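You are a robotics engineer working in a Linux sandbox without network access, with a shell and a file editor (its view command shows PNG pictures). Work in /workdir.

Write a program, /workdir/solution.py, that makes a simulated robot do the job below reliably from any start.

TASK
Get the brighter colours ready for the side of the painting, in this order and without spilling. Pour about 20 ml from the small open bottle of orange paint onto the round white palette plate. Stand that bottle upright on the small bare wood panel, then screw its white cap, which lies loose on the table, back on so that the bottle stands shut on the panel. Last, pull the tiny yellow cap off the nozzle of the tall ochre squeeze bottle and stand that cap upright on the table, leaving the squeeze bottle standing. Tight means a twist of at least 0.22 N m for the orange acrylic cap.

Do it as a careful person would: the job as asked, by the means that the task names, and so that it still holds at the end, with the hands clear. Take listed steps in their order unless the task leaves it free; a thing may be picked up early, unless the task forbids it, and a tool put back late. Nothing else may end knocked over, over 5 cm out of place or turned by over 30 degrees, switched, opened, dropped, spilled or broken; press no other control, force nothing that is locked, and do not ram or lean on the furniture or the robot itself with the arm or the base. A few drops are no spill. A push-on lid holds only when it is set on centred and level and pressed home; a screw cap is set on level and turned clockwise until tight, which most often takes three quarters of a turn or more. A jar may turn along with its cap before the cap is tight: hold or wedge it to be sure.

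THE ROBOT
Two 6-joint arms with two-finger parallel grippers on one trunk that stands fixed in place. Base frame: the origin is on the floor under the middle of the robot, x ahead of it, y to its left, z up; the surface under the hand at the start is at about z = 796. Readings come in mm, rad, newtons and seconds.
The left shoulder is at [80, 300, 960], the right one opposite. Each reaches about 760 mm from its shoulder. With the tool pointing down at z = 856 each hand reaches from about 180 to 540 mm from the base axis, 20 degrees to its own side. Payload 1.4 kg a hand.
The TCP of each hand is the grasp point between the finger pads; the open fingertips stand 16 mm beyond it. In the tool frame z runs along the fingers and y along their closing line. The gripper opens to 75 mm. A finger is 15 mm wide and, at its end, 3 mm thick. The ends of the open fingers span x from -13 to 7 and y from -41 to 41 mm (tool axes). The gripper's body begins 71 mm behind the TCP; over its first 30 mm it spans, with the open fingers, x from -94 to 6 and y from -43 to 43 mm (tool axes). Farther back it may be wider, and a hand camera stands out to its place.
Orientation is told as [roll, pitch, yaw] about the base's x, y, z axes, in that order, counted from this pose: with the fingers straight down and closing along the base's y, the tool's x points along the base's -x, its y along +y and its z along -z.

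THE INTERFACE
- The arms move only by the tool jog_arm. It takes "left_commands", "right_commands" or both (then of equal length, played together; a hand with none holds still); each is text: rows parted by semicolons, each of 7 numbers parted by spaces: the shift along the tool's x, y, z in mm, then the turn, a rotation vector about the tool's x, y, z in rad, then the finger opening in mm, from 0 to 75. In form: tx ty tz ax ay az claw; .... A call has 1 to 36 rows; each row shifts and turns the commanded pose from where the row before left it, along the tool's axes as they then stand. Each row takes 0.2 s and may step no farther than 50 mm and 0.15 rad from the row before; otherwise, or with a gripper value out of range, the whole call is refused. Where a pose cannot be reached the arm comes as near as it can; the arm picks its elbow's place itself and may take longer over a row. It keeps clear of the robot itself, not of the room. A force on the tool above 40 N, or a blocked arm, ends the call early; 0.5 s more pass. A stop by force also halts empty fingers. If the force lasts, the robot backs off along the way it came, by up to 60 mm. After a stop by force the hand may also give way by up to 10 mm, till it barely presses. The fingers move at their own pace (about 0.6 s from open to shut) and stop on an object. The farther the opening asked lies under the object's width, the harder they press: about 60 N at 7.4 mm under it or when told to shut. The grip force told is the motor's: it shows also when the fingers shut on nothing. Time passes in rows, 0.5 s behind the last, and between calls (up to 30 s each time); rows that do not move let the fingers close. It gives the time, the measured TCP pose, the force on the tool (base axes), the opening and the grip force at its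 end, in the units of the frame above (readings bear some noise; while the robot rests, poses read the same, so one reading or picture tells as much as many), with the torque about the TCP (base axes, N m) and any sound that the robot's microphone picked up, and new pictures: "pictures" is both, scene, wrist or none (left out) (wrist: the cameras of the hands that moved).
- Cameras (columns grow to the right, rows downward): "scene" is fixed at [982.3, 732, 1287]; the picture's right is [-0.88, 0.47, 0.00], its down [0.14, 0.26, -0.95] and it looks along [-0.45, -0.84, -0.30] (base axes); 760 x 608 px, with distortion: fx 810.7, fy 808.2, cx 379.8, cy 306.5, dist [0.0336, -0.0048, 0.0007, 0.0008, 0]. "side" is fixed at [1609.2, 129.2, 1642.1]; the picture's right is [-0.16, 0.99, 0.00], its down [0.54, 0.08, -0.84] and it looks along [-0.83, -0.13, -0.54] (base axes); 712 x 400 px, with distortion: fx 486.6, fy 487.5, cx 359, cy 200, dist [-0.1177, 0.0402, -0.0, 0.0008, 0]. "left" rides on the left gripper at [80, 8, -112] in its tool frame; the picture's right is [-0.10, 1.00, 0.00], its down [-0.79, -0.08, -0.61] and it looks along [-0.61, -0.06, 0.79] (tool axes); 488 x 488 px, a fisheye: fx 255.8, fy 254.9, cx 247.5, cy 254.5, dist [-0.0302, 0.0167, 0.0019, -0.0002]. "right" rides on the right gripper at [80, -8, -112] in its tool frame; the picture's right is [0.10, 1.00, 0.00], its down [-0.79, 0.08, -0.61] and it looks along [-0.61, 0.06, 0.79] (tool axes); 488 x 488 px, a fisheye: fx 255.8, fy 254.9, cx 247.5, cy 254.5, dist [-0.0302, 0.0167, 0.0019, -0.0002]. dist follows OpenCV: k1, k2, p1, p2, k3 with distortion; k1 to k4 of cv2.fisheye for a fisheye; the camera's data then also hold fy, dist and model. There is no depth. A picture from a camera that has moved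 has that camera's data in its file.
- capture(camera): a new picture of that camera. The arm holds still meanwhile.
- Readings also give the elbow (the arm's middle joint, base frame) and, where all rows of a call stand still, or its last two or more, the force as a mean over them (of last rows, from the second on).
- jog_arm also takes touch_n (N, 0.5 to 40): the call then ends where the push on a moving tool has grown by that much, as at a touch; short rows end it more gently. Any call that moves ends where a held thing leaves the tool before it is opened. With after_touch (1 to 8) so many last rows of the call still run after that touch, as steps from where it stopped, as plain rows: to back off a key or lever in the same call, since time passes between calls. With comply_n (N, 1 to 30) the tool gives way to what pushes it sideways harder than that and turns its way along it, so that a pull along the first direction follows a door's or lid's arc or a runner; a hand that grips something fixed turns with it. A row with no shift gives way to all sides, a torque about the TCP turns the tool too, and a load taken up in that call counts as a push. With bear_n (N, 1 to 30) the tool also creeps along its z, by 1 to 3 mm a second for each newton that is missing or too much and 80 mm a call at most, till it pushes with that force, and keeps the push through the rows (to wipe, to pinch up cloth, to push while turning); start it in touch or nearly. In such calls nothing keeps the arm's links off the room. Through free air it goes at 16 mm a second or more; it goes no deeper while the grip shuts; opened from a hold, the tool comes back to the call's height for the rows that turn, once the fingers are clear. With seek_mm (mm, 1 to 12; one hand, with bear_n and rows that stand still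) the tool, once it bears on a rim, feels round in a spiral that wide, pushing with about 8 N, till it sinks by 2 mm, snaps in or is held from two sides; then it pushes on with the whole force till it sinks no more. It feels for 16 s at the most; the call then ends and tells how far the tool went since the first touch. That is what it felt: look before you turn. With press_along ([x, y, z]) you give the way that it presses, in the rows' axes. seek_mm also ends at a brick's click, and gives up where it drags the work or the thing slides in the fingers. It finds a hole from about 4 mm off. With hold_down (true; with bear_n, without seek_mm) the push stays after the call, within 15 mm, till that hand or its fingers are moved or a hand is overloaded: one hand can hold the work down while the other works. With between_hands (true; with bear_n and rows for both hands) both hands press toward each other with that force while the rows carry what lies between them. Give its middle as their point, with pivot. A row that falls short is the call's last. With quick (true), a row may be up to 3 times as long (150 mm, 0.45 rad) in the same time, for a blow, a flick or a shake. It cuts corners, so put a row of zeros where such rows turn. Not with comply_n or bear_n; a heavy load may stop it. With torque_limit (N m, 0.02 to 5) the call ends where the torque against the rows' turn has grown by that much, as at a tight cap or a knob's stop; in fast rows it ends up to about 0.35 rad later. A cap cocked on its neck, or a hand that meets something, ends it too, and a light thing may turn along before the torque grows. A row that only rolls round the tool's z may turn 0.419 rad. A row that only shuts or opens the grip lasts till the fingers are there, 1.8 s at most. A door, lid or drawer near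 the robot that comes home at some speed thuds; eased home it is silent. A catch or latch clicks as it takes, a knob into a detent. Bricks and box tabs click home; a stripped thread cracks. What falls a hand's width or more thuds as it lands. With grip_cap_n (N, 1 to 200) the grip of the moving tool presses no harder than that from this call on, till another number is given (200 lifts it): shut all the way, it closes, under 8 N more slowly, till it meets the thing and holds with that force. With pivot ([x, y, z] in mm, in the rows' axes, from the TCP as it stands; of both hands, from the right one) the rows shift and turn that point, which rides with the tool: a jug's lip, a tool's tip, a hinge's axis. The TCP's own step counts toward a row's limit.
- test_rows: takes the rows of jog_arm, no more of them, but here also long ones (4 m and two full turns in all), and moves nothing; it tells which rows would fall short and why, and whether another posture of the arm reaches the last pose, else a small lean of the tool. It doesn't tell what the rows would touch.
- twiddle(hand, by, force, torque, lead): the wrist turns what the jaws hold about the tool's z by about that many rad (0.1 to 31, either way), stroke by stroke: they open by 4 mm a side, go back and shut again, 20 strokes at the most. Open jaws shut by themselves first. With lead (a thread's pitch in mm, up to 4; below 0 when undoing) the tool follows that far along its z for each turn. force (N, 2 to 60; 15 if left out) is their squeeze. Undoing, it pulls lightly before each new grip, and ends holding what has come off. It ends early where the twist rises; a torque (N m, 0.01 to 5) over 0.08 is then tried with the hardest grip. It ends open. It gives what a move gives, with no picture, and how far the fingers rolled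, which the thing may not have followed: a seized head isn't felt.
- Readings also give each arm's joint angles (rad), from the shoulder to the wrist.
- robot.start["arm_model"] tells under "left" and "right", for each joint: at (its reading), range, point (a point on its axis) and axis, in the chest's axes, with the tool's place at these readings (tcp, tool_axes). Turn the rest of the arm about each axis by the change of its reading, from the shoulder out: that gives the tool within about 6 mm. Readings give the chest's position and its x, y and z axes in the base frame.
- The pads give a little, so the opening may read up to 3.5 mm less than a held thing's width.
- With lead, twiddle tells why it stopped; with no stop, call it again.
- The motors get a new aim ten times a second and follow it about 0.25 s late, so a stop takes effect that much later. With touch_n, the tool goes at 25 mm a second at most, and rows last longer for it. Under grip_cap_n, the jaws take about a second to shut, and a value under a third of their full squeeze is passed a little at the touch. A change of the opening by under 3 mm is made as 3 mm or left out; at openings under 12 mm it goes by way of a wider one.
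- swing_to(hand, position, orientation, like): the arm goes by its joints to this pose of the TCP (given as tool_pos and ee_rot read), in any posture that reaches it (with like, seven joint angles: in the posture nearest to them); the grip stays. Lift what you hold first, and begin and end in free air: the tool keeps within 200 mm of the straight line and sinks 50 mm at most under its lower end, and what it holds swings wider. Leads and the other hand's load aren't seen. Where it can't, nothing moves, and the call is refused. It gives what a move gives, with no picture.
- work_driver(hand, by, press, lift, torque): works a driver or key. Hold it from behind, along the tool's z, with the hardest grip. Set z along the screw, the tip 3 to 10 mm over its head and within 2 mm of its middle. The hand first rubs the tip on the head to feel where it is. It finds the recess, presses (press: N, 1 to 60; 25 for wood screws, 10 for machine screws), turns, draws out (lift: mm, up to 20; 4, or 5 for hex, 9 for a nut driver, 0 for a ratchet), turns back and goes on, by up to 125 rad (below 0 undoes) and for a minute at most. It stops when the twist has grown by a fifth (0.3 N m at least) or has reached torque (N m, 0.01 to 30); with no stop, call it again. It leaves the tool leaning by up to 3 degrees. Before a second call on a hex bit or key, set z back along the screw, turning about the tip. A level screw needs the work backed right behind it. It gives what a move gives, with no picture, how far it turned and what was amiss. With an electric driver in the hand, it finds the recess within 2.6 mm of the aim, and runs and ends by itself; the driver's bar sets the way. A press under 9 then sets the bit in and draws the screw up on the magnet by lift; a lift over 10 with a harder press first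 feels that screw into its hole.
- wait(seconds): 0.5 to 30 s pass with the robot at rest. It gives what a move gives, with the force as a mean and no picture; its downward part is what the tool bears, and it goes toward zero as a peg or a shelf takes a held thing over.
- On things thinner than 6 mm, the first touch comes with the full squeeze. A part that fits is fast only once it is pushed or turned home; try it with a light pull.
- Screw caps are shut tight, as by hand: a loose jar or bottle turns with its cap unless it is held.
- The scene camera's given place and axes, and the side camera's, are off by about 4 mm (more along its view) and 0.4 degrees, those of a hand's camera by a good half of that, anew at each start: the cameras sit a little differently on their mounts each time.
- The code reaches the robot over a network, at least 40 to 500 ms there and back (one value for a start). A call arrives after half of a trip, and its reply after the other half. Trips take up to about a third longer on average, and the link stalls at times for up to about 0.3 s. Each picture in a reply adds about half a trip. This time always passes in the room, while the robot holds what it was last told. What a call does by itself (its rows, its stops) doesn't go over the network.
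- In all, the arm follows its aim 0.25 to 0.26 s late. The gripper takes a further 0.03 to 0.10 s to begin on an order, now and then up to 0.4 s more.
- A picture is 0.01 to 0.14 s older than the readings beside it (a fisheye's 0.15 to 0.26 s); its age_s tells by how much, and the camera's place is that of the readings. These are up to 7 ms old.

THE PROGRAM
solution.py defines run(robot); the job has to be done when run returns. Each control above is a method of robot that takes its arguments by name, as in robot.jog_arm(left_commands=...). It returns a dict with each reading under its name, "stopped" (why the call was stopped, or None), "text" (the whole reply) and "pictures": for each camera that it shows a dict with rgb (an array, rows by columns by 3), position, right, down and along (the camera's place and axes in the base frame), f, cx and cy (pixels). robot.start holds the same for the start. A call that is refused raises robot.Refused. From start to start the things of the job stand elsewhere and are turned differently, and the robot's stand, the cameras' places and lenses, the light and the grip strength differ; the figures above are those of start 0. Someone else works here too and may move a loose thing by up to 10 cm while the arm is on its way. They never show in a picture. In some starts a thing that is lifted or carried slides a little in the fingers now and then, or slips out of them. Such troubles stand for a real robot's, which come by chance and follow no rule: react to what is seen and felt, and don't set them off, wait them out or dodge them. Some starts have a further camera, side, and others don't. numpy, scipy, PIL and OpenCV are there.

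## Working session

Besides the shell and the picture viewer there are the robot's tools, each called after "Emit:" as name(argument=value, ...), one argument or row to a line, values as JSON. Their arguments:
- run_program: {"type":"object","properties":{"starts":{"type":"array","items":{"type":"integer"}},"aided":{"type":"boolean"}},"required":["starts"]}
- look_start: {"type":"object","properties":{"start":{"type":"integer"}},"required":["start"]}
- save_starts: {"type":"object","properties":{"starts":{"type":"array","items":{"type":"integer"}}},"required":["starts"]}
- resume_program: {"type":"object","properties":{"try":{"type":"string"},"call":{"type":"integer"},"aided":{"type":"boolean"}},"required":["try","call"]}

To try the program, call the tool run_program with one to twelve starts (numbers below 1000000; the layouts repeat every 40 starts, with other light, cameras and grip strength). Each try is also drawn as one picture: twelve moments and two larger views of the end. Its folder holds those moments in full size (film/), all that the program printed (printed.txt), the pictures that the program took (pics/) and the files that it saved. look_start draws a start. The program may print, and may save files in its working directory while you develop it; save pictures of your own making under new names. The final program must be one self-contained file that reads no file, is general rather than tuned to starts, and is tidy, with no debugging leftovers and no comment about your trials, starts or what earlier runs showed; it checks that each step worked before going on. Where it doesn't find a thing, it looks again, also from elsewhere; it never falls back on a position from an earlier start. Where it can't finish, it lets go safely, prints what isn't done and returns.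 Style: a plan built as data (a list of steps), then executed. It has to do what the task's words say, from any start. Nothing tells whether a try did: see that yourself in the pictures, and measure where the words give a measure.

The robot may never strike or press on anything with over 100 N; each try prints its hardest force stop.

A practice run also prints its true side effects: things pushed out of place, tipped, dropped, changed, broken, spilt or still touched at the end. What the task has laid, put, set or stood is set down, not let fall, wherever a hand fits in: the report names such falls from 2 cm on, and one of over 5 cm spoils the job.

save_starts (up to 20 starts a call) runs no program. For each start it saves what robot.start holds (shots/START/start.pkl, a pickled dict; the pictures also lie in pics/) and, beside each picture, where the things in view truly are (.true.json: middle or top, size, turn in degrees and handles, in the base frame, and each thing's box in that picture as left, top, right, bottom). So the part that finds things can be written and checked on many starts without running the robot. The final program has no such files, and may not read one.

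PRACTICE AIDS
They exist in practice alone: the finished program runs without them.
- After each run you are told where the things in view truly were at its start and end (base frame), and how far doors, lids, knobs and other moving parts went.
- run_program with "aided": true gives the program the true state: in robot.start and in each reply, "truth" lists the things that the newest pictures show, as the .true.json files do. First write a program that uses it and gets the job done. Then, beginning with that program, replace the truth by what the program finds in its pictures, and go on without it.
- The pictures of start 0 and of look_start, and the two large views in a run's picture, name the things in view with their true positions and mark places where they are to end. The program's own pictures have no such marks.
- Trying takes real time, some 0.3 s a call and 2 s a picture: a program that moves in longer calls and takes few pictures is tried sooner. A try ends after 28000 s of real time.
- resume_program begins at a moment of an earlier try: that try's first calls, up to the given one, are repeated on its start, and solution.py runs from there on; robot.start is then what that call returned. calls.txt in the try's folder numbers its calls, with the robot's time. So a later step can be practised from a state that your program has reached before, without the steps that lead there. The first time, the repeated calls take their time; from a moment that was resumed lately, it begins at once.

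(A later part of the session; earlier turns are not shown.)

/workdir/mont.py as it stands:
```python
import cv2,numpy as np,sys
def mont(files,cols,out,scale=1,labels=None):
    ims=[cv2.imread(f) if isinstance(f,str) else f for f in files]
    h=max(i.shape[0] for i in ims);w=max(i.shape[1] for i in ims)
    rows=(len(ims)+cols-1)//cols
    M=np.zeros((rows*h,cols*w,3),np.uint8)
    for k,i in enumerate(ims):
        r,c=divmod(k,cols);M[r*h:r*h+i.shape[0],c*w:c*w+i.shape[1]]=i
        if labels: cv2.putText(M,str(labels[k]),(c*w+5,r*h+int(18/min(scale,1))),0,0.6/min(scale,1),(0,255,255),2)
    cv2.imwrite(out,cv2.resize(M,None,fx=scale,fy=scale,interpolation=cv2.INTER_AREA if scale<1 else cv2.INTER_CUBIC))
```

View /workdir/v/a.png

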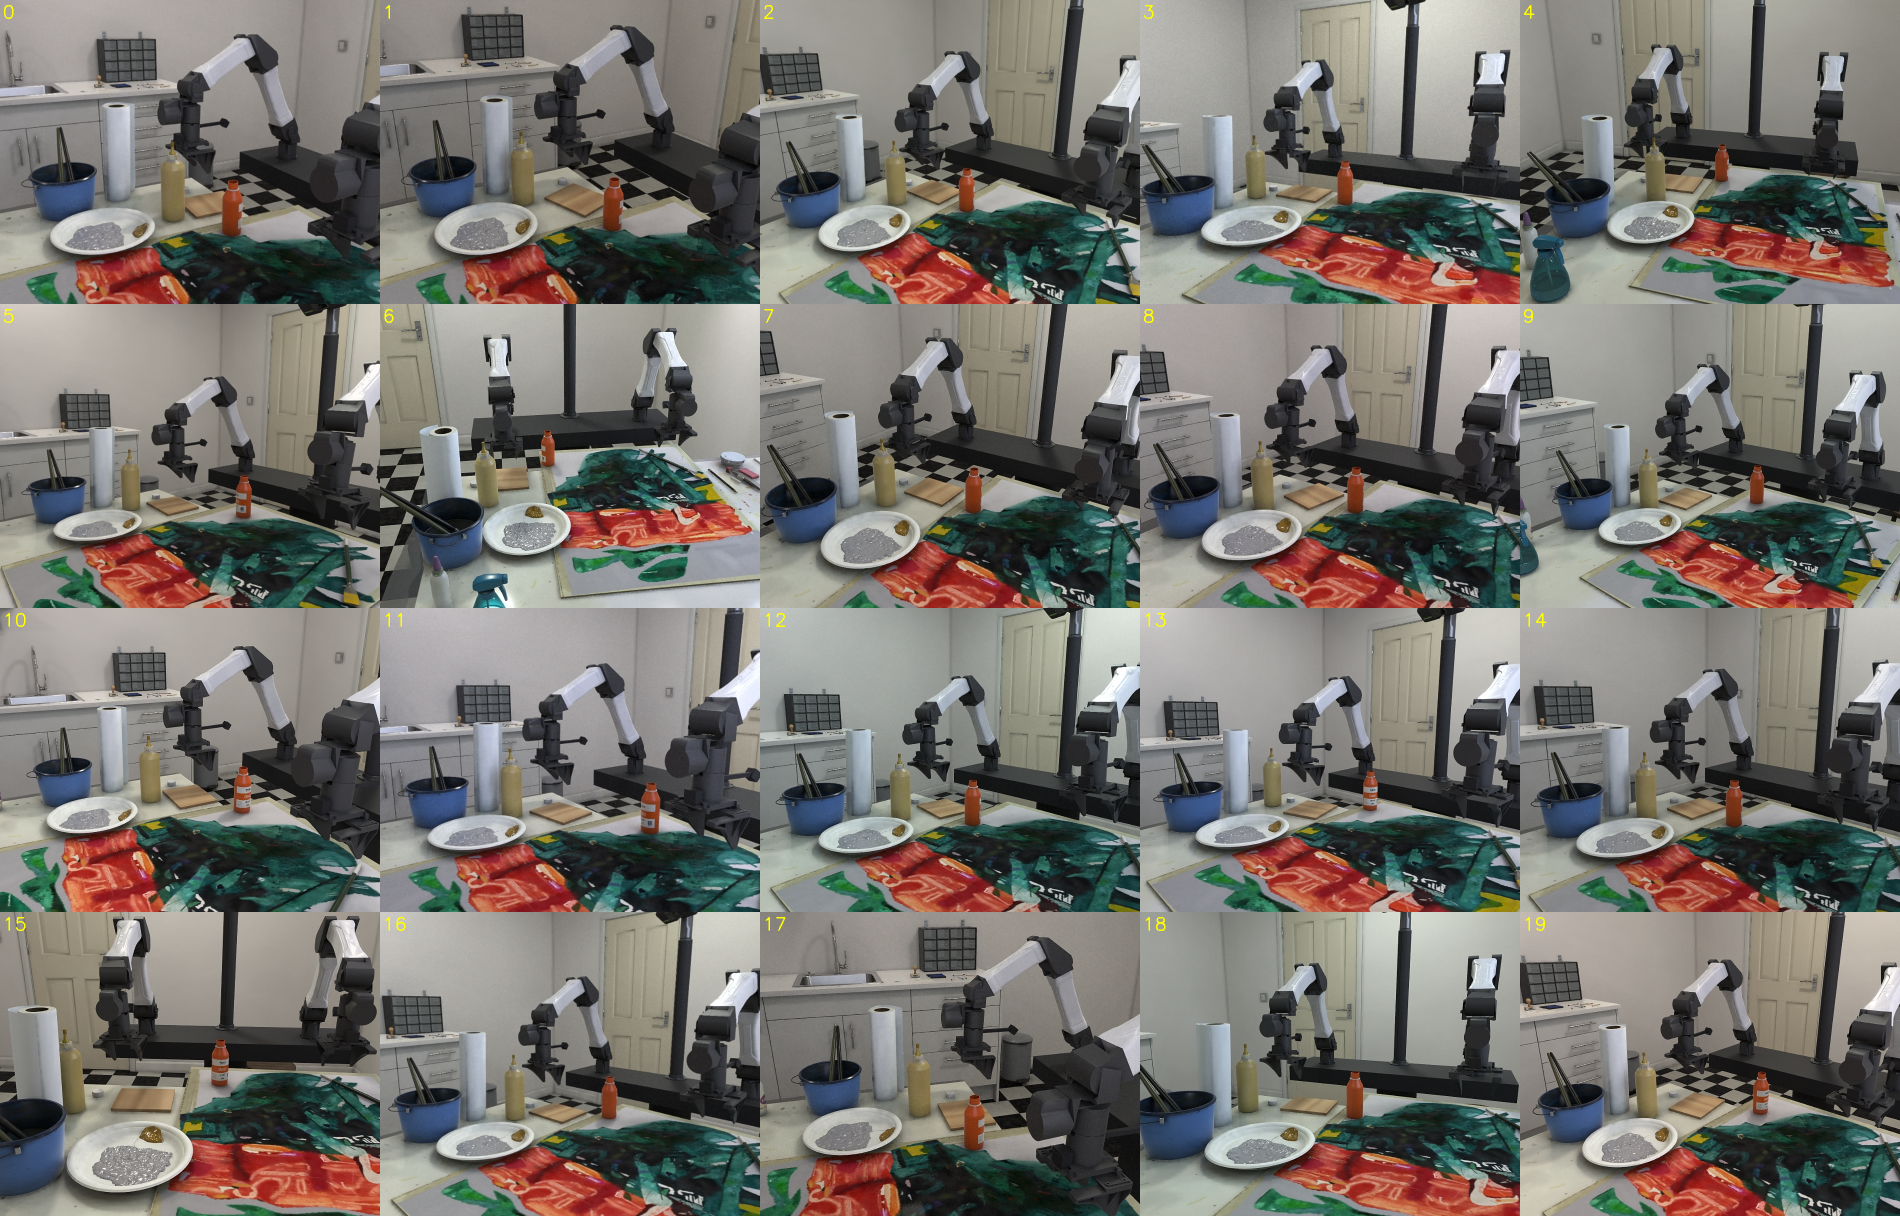

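View /workdir/v/b.png

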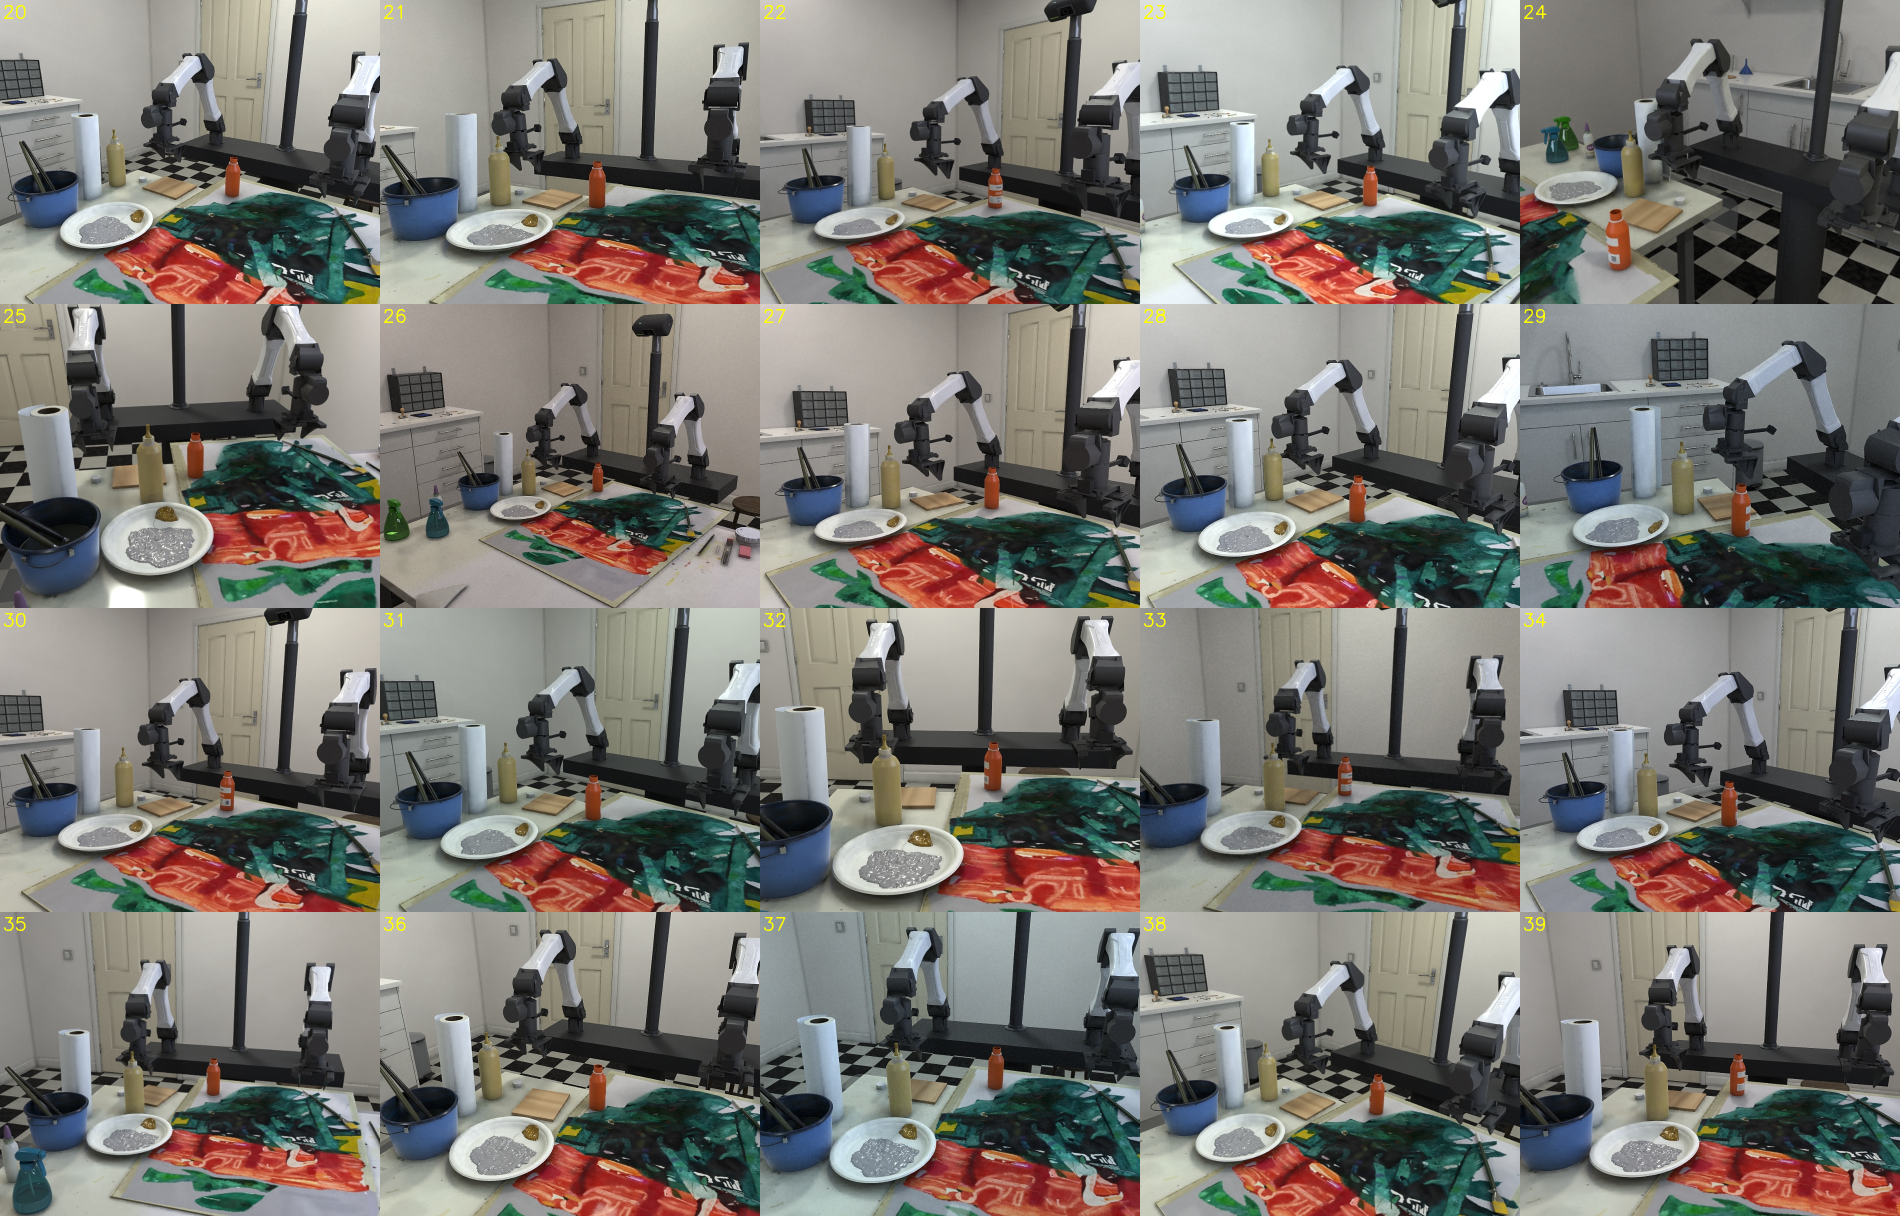

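```bash
cd /workdir; python3 -c "
from mont import mont
import cv2,json
ims=[]
for s in [32,15,25,29,17,36]:
    im=cv2.imread(f'shots/{s}/pics/000_scene.png')
    T={t['name']:t for t in json.load(open(f'shots/{s}/pics/000_scene.true.json'))['things']}
    for n in ['orange acrylic bottle','yellow paint squeeze bottle']:
        b=T[n]['box']; cx=(b[0]+b[2])//2; 
        ims.append(cv2.resize(im[max(0,b[1]-25):b[1]+165,cx-40:cx+40],None,fx=4,fy=4,interpolation=cv2.INTER_CUBIC))
mont(ims,6,'v/a.png')
mont([f'shots/{s}/pics/000_right.png' for s in [0,3,6,13,15,24,18,33]],4,'v/b.png',1)
"
```

```text
(no output)
```

View /workdir/v/a.png

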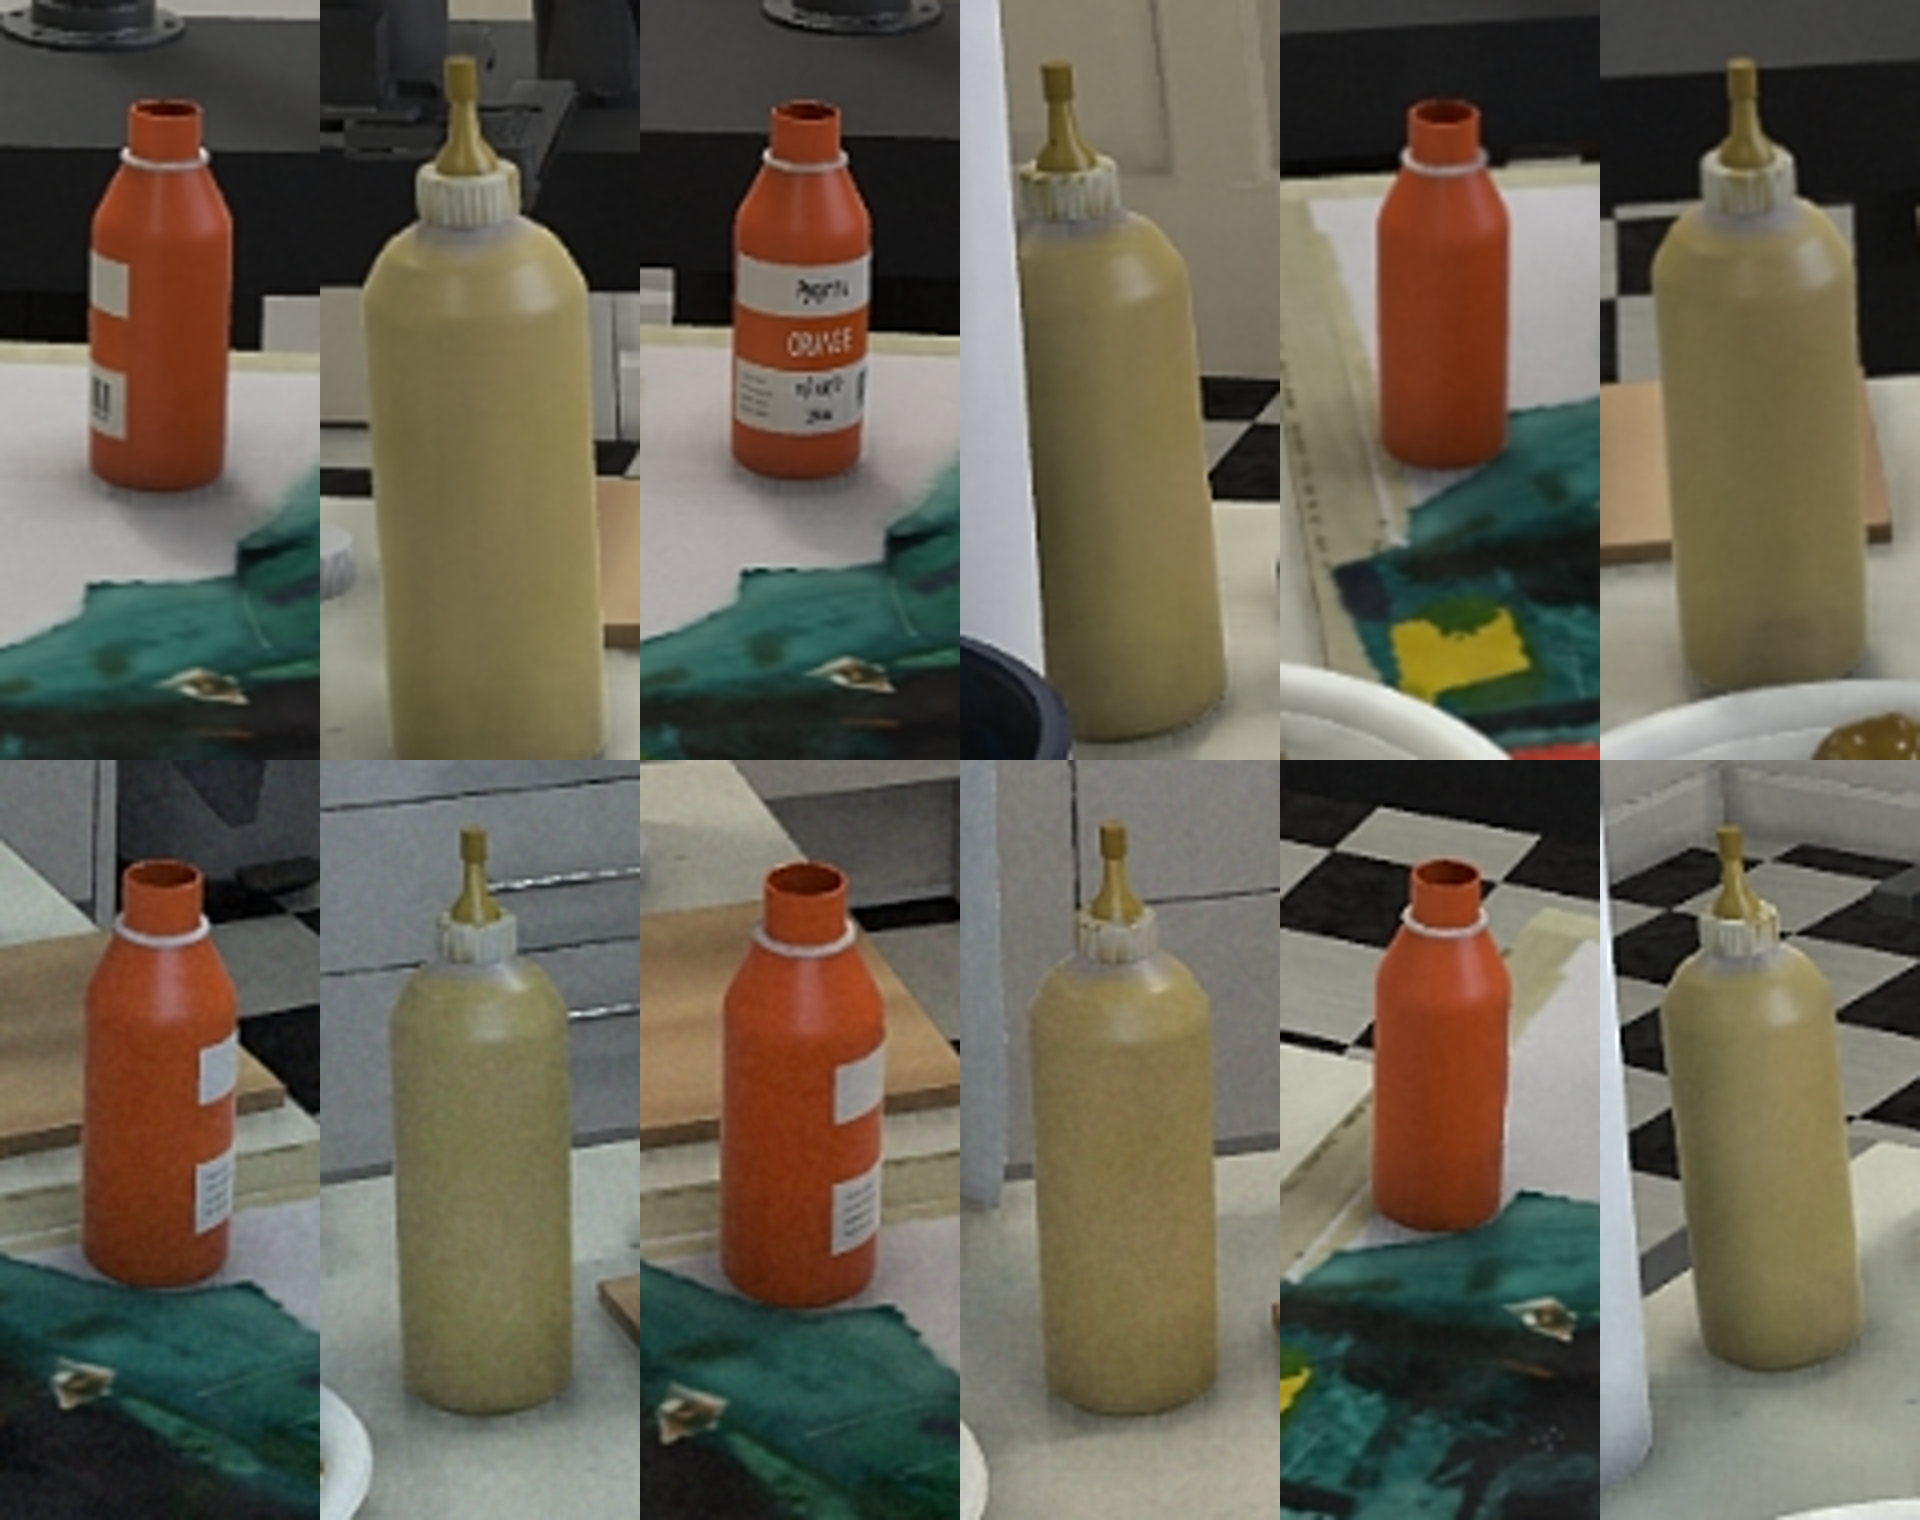

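View /workdir/v/b.png

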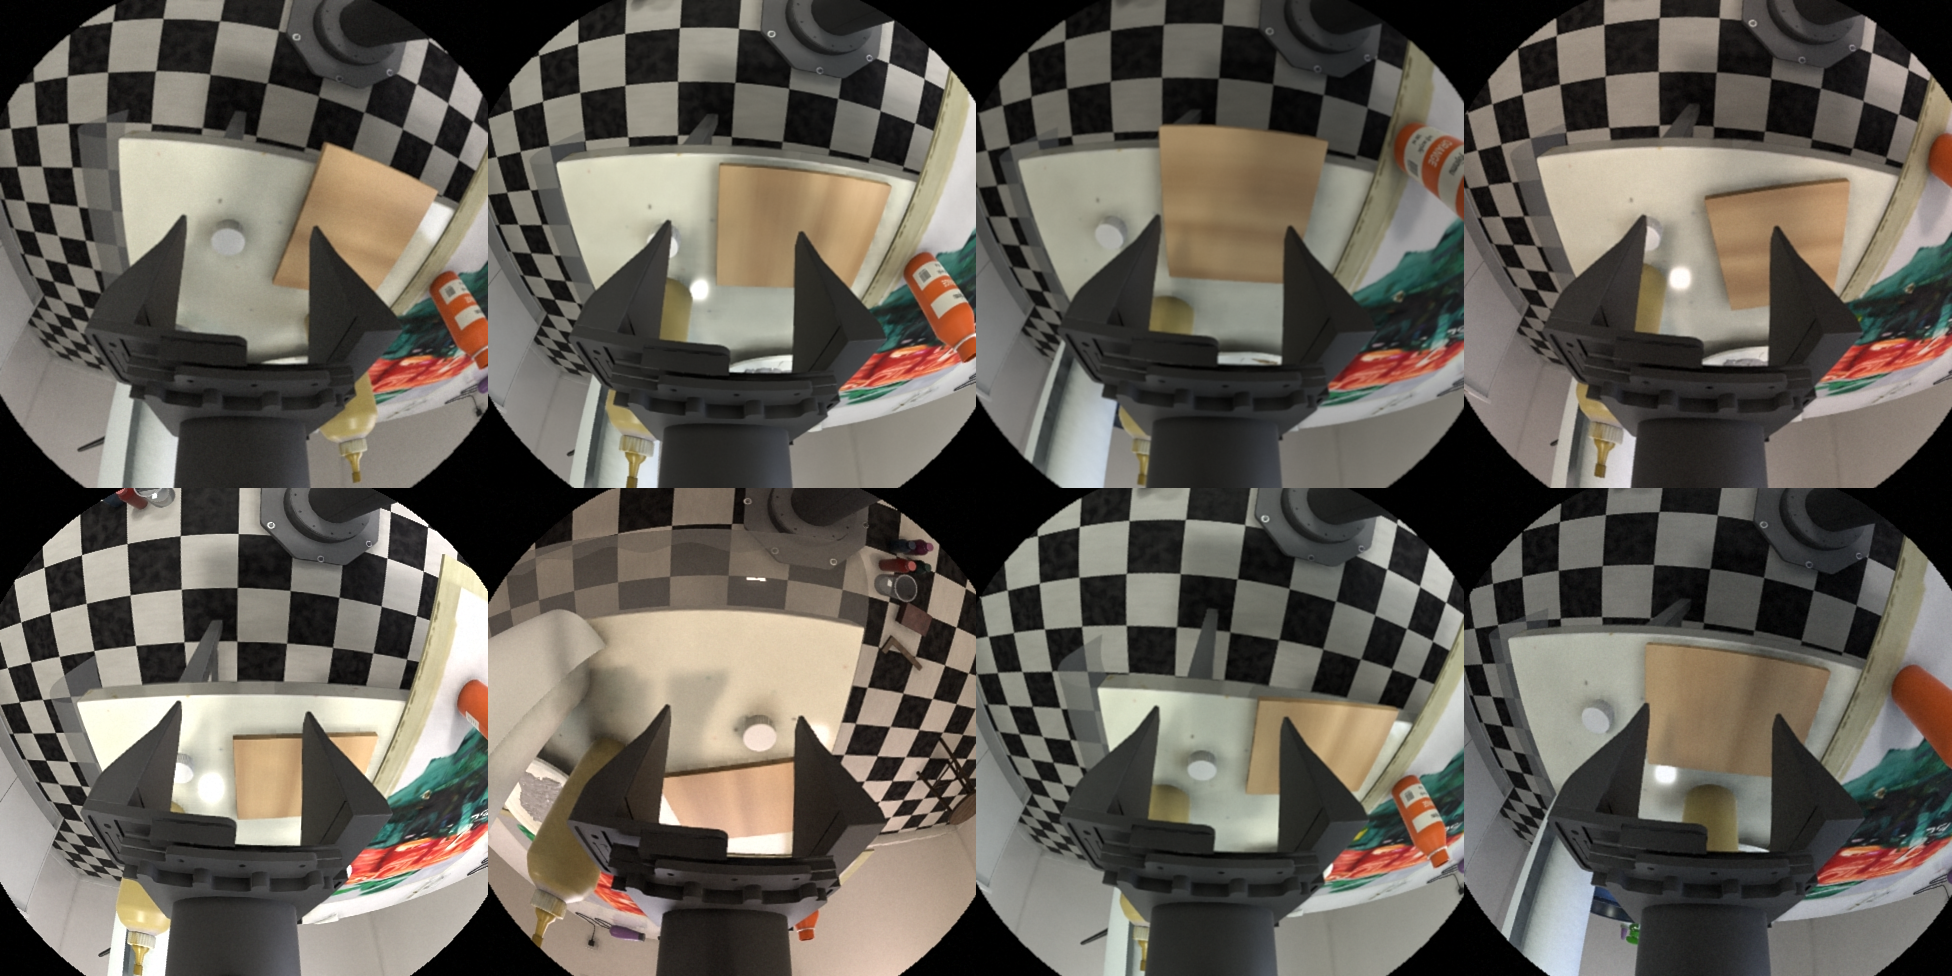

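```bash
mkdir -p /workdir/dev && cd /workdir && cat > dev/base.py <<'E'
import numpy as np, cv2, pickle, json
from scipy.spatial.transform import Rotation as Rot
DOWN=np.diag([-1.,1.,-1.])
def rv(v): return Rot.from_rotvec(np.asarray(v,float)).as_matrix()
def logm(R): return Rot.from_matrix(R).as_rotvec()
def pose(p,R):
    T=np.eye(4);T[:3,:3]=R;T[:3,3]=p;return T
def read_pose(r,h):
    return pose(r[h+'_tool_pos'],Rot.from_euler('xyz',r[h+'_ee_rot']).as_matrix()@DOWN)
def aim(az,dip,roll=0):
    "tool pointing at azimuth az, dip below horizontal (deg)"
    return rv([0,0,np.radians(az)])@rv([0,-np.radians(90-dip),0])@DOWN@rv([0,0,np.radians(roll)])
LIM=np.array([[-2.583,3.019],[-1.536,2.059],[0.035,3.054],[-1.536,1.536],[0.035,3.107],[-2.059,2.059]])
def ik(T,h):
    s=1 if h=='left' else -1
    R=T[:3,:3];W=T[:3,3]+R@[-44,0,-166.3]-[60,300*s,960]
    az=np.arctan2(W[1],W[0]);Rl=rv([0,0,-az])@R
    z=Rl[:,2];side=np.arcsin(np.clip(z[1],-1,1));pit=np.arctan2(z[0],z[2])%(2*np.pi)
    r=np.hypot(W[0],W[1])-20-74*np.sin(pit);hh=W[2]-74*np.cos(pit)
    c=(r*r+hh*hh-264**2-252.2**2)/(2*264*252.2)
    if abs(c)>1: return None
    e=np.arccos(c);q2=np.arctan2(r,hh)-np.arctan2(252.2*np.sin(e),264+252.2*c);q3=e+0.2402
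    B=rv([0,pit,0])@rv([-side,0,0]);M=B.T@Rl
    return np.array([az,q2,q3,pit-q2-q3,side,np.arctan2(M[1,0],M[0,0])])
class Arm:
    def __init__(s,robot,h):
        s.r=robot;s.h=h;s.cmd=read_pose(robot.start,h);s.claw=robot.start[h+'_finger_gap'];s.last=robot.start
        if s.claw>74:s.claw=75
    def rows(s,Ts,step=30,turn=0.12):
        out=[];A=s.cmd
        for B in Ts:
            d=logm(A[:3,:3].T@B[:3,:3]);n=max(1,int(np.ceil(max(np.linalg.norm(B[:3,3]-A[:3,3])/step,np.linalg.norm(d)/turn)-1e-6)))
            P=A
            for i in range(1,n+1):
                Q=pose(A[:3,3]+(B[:3,3]-A[:3,3])*i/n,A[:3,:3]@rv(d*i/n))
                out.append((np.r_[P[:3,:3].T@(Q[:3,3]-P[:3,3]),d/n],Q));P=Q
            A=B
        return out
    def go(s,*Ts,claw=None,step=30,turn=0.12,hold=0,**kw):
        if claw is not None:s.claw=claw
        rows=s.rows(Ts,step,turn)
        rows+=[(np.zeros(6),rows[-1][1])]*hold
        pics=kw.pop('pictures',None)
        for k in range(0,len(rows),36):
            ch=rows[k:k+36];k2=dict(kw)
            if pics and k+36>=len(rows):k2['pictures']=pics
            r=s.r.jog_arm(**{s.h+'_commands':'; '.join(' '.join('%.5f'%v for v in x)+' %.1f'%s.claw for x,_ in ch)},**k2)
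            s.cmd=ch[-1][1];s.last=r
            if r['stopped']:
                print('STOP',r['stopped']);s.cmd=read_pose(r,s.h);break
        return r
    def show(s,tag=''):
        r=s.last;T=read_pose(r,s.h)
        print(tag,s.h,'t',r['time'],'cmd',s.cmd[:3,3].round(1),'err',(T[:3,3]-s.cmd[:3,3]).round(1),np.degrees(logm(T[:3,:3]@s.cmd[:3,:3].T)).round(1),'F',r[s.h+'_wrist_force'],'M',r[s.h+'_wrist_torque'],'gap',r[s.h+'_finger_gap'],r[s.h+'_grip_force'],'q',r[s.h+'_joint angles'])
def truth(r): return {t['name']:t for t in r.get('truth',[])}
LOG=[]
def keep(r,tag): LOG.append((tag,r))
def dump(): pickle.dump(LOG,open('log.pkl','wb'))
E
cat > dev/e1.py <<'E'
def run(robot):
    print(robot.start['truth'])
    a=Arm(robot,'right');l=Arm(robot,'left')
    T0=a.cmd.copy()
    for i in range(3):
        r=a.go(a.cmd);a.show('still')
    print(r['text']); print([k for k in r])
    r=a.go(pose([330,-280,1000],DOWN),pictures='both');a.show();keep(r,'a');print(r['text']);print(r.get('truth'))
    for i in range(2):
        r=a.go(a.cmd);a.show('still')
    for d in [[2,0,0],[2,0,0],[2,0,0],[2,0,0],[-2,0,0],[-2,0,0],[-2,0,0],[-2,0,0],[0,2,0],[0,2,0],[0,2,0],[0,-2,0],[0,-2,0],[0,-2,0],[0,0,-2],[0,0,-2],[0,0,-2],[0,0,2],[0,0,2],[0,0,2],[0,0,2]]:
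        a.go(pose(a.cmd[:3,3]+d,DOWN));a.show(str(d))
    for p,R in [([400,-250,1100],aim(0,45)),([450,-150,1050],aim(30,30)),([420,-100,950],aim(35,25)),([450,-150,1100],aim(30,30,60)),([400,-250,1100],aim(0,45,-60)),([350,-250,1000],aim(0,90,90)),([350,-250,1000],aim(0,90,-90))]:
        r=a.go(pose(p,R),pictures='both');a.show();keep(r,'b');print(ik(read_pose(r,'right'),'right').round(3))
    print(robot.test_rows(right_commands='0 0 -400 0 0 0 75'))
    for p,R,c in [([450,150,1000],aim(-30,30),75),([450,50,950],aim(-50,20),30),([450,50,950],aim(-50,20),0)]:
        r=l.go(pose(p,R),claw=c,hold=3,pictures='both');l.show();keep(r,'l');print(ik(read_pose(r,'left'),'left').round(3))
    dump()
E
cat dev/base.py dev/e1.py > solution.py
```

```text
(no output)
```

Emit:
run_program(
  starts=[32],
  aided=true,
)

```text
start 32: the program ran to its end; ended at 65 s after 38 calls; force stops 0; side effects: none; picture: runs/003_start32/film.png
truly, at the start (base frame, mm): orange acrylic bottle middle [399.0, 28.0, 871.0], turned -23.0 degrees; palette plate middle [800.0, -152.0, 816.0], turned -90.0 degrees; bare wood panel middle [480.0, -200.0, 804.0], turned 5.0 degrees; yellow paint squeeze bottle middle [617.0, -217.0, 903.0], turned 157.0 degrees; orange acrylic cap middle [500.0, -310.0, 808.0], turned -90.0 degrees; green flat brush middle [452.0, 407.0, 810.0], turned 28.0 degrees; nozzle cap middle [617.0, -217.0, 1005.0], turned 157.0 degrees; taped painting middle [670.0, 208.0, 802.0], turned -92.0 degrees; paper towel roll middle [691.0, -363.0, 939.0], turned -90.0 degrees; roll's loose sheet middle [689.0, -398.0, 940.0], its own corners [[732.0, -357.0, 801.0], [636.0, -388.0, 800.0], [627.0, -379.0, 1076.0], [726.0, -346.0, 1078.0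]], 7% lying open; black pencil middle [605.0, 538.0, 804.0], turned 4.0 degrees; red tube plug middle [546.0, 596.0, 810.0], turned 12.0 degrees; gesso jar lid middle [488.0, 638.0, 829.0], turned -90.0 degrees; gesso jar middle [488.0, 638.0, 816.0], turned -90.0 degrees; clear brush guard middle [617.0, 582.0, 806.0], turned 13.0 degrees; brown pointed brush middle [623.0, 614.0, 808.0], turned -168.0 degrees
truly, at the end (base frame, mm): orange acrylic bottle middle [399.0, 28.0, 871.0], turned -23.0 degrees; palette plate middle [800.0, -152.0, 816.0], turned -90.0 degrees; bare wood panel middle [480.0, -200.0, 804.0], turned 5.0 degrees; yellow paint squeeze bottle middle [617.0, -217.0, 903.0], turned 157.0 degrees; orange acrylic cap middle [500.0, -310.0, 808.0], turned -90.0 degrees; nozzle cap middle [617.0, -217.0, 1005.0], turned 157.0 degrees; taped painting middle [670.0, 208.0, 802.0], turned -92.0 degrees; paper towel roll middle [691.0, -363.0, 939.0], turned -90.0 degrees; roll's loose sheet middle [689.0, -398.0, 940.0], its own corners [[732.0, -357.0, 801.0], [636.0, -388.0, 800.0], [627.0, -379.0, 1076.0], [726.0, -346.0, 1078.0]], 7% lying open; green flat brush middle [452.0, 407.0, 810.0], turned 28.0 degrees
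aw': 28.0, 'tilt': 0, 'foot_top_z': [804.0, 817.0]}, {'name': 'orange acrylic cap', 'centre': [500.0, -310.0, 808.0], 'size': [30.0, 30.0, 16.0], 'yaw': -90.0, 'tilt': 0, 'foot_top_z': [800.0, 816.0]}, {'name': 'nozzle cap', 'centre': [617.0, -217.0, 1005.0], 'size': [10.0, 9.0, 11.0], 'yaw': 157.0, 'tilt': 0, 'foot_top_z': [999.0, 1010.0]}, {'name': 'taped painting', 'centre': [670.0, 208.0, 802.0], 'size': [580.0, 800.0, 5.0], 'yaw': -92.0, 'tilt': 0, 'foot_top_z': [800.0, 805.0]}, {'name': 'black pencil', 'centre': [605.0, 538.0, 804.0], 'size': [173.0, 7.0, 7.0], 'yaw': 4.0, 'tilt': 0, 'foot_top_z': [800.0, 807.0]}, {'name': 'red tube plug', 'centre': [546.0, 596.0, 810.0], 'size': [20.0, 20.0, 14.0], 'yaw': 12.0, 'tilt': 90, 'foot_top_z': [800.0, 820.0]}, {'name': 'gesso jar lid', 'centre': [488.0, 638.0, 829.0], 'size': [85.0, 85.0, 13.0], 'yaw': -90.0, 'tilt': 0, 'foot_top_z': [822.0, 835.0]}, {'name': 'gesso jar', 'centre': [488.0, 638.0, 816.0], 'size': [77.0, 76.0, 32.0], 'yaw': -90.0, 'tilt': 0, 'foot_top_z': [800.0, 832.0]}, {'name': 'clear brush guard', 'centre': [617.0, 582.0, 806.0], 'size': [42.0, 12.0, 12.0], 'yaw': 13.0, 'tilt': 0, 'foot_top_z': [800.0, 812.0]}, {'name': 'paper towel roll', 'centre': [691.0, -363.0, 939.0], 'size': [85.0, 80.0, 279.0], 'yaw': -90.0, 'tilt': 0, 'foot_top_z': [800.0, 1079.0]}, {'name': "roll's loose sheet", 'centre': [689.0, -398.0, 940.0], 'corners': [[727.0, -397.0, 802.0], [726.0, -346.0, 1078.0], [627.0, -379.0, 1076.0], [673.0, -427.0, 802.0]], 'top_z': 1079.0, 'own_corners': [[732.0, -357.0, 801.0], [636.0, -388.0, 800.0], [627.0, -379.0, 1076.0], [726.0, -346.0, 1078.0]], 'lies_open': 0.07}, {'name': 'brown pointed brush', 'centre': [623.0, 614.0, 808.0], 'size': [136.0, 12.0, 13.0], 'yaw': -168.0, 'tilt': 1, 'foot_top_z':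 [800.0, 815.0]}], 'pictures': {}}
 left t 59.0 cmd [ 450.  150. 1000.] err [3.  2.5 0.6] [0.2 0.7 0.8] F [3.3, -0.4, 0.4] M [0.05, 0.04, 0.04] gap 75.0 0.2 q [0.298, -0.103, 0.0, 2.157, 0.061, 1.388, -0.108]
[-0.298 -0.102  2.156  0.062 -0.184  0.108]
 left t 61.8 cmd [450.  50. 950.] err [3.3 0.3 4.9] [-0.1 -0.1  0.8] F [-0.8, 0.7, 2.3] M [-0.04, 0.05, 0.06] gap 29.8 0.1 q [0.443, 0.134, 0.0, 2.274, -0.463, 1.183, -0.148]
[-0.443  0.135  2.274 -0.462 -0.389  0.149]
 left t 64.1 cmd [450.  50. 950.] err [ 3.2 -0.6  4.2] [-0.3 -0.3  0.4] F [0.3, -0.3, 2.1] M [0.0, 0.06, 0.05] gap 0.0 38.8 q [0.442, 0.14, 0.0, 2.274, -0.469, 1.173, -0.152]
[-0.442  0.139  2.276 -0.472 -0.397  0.15 ]
```

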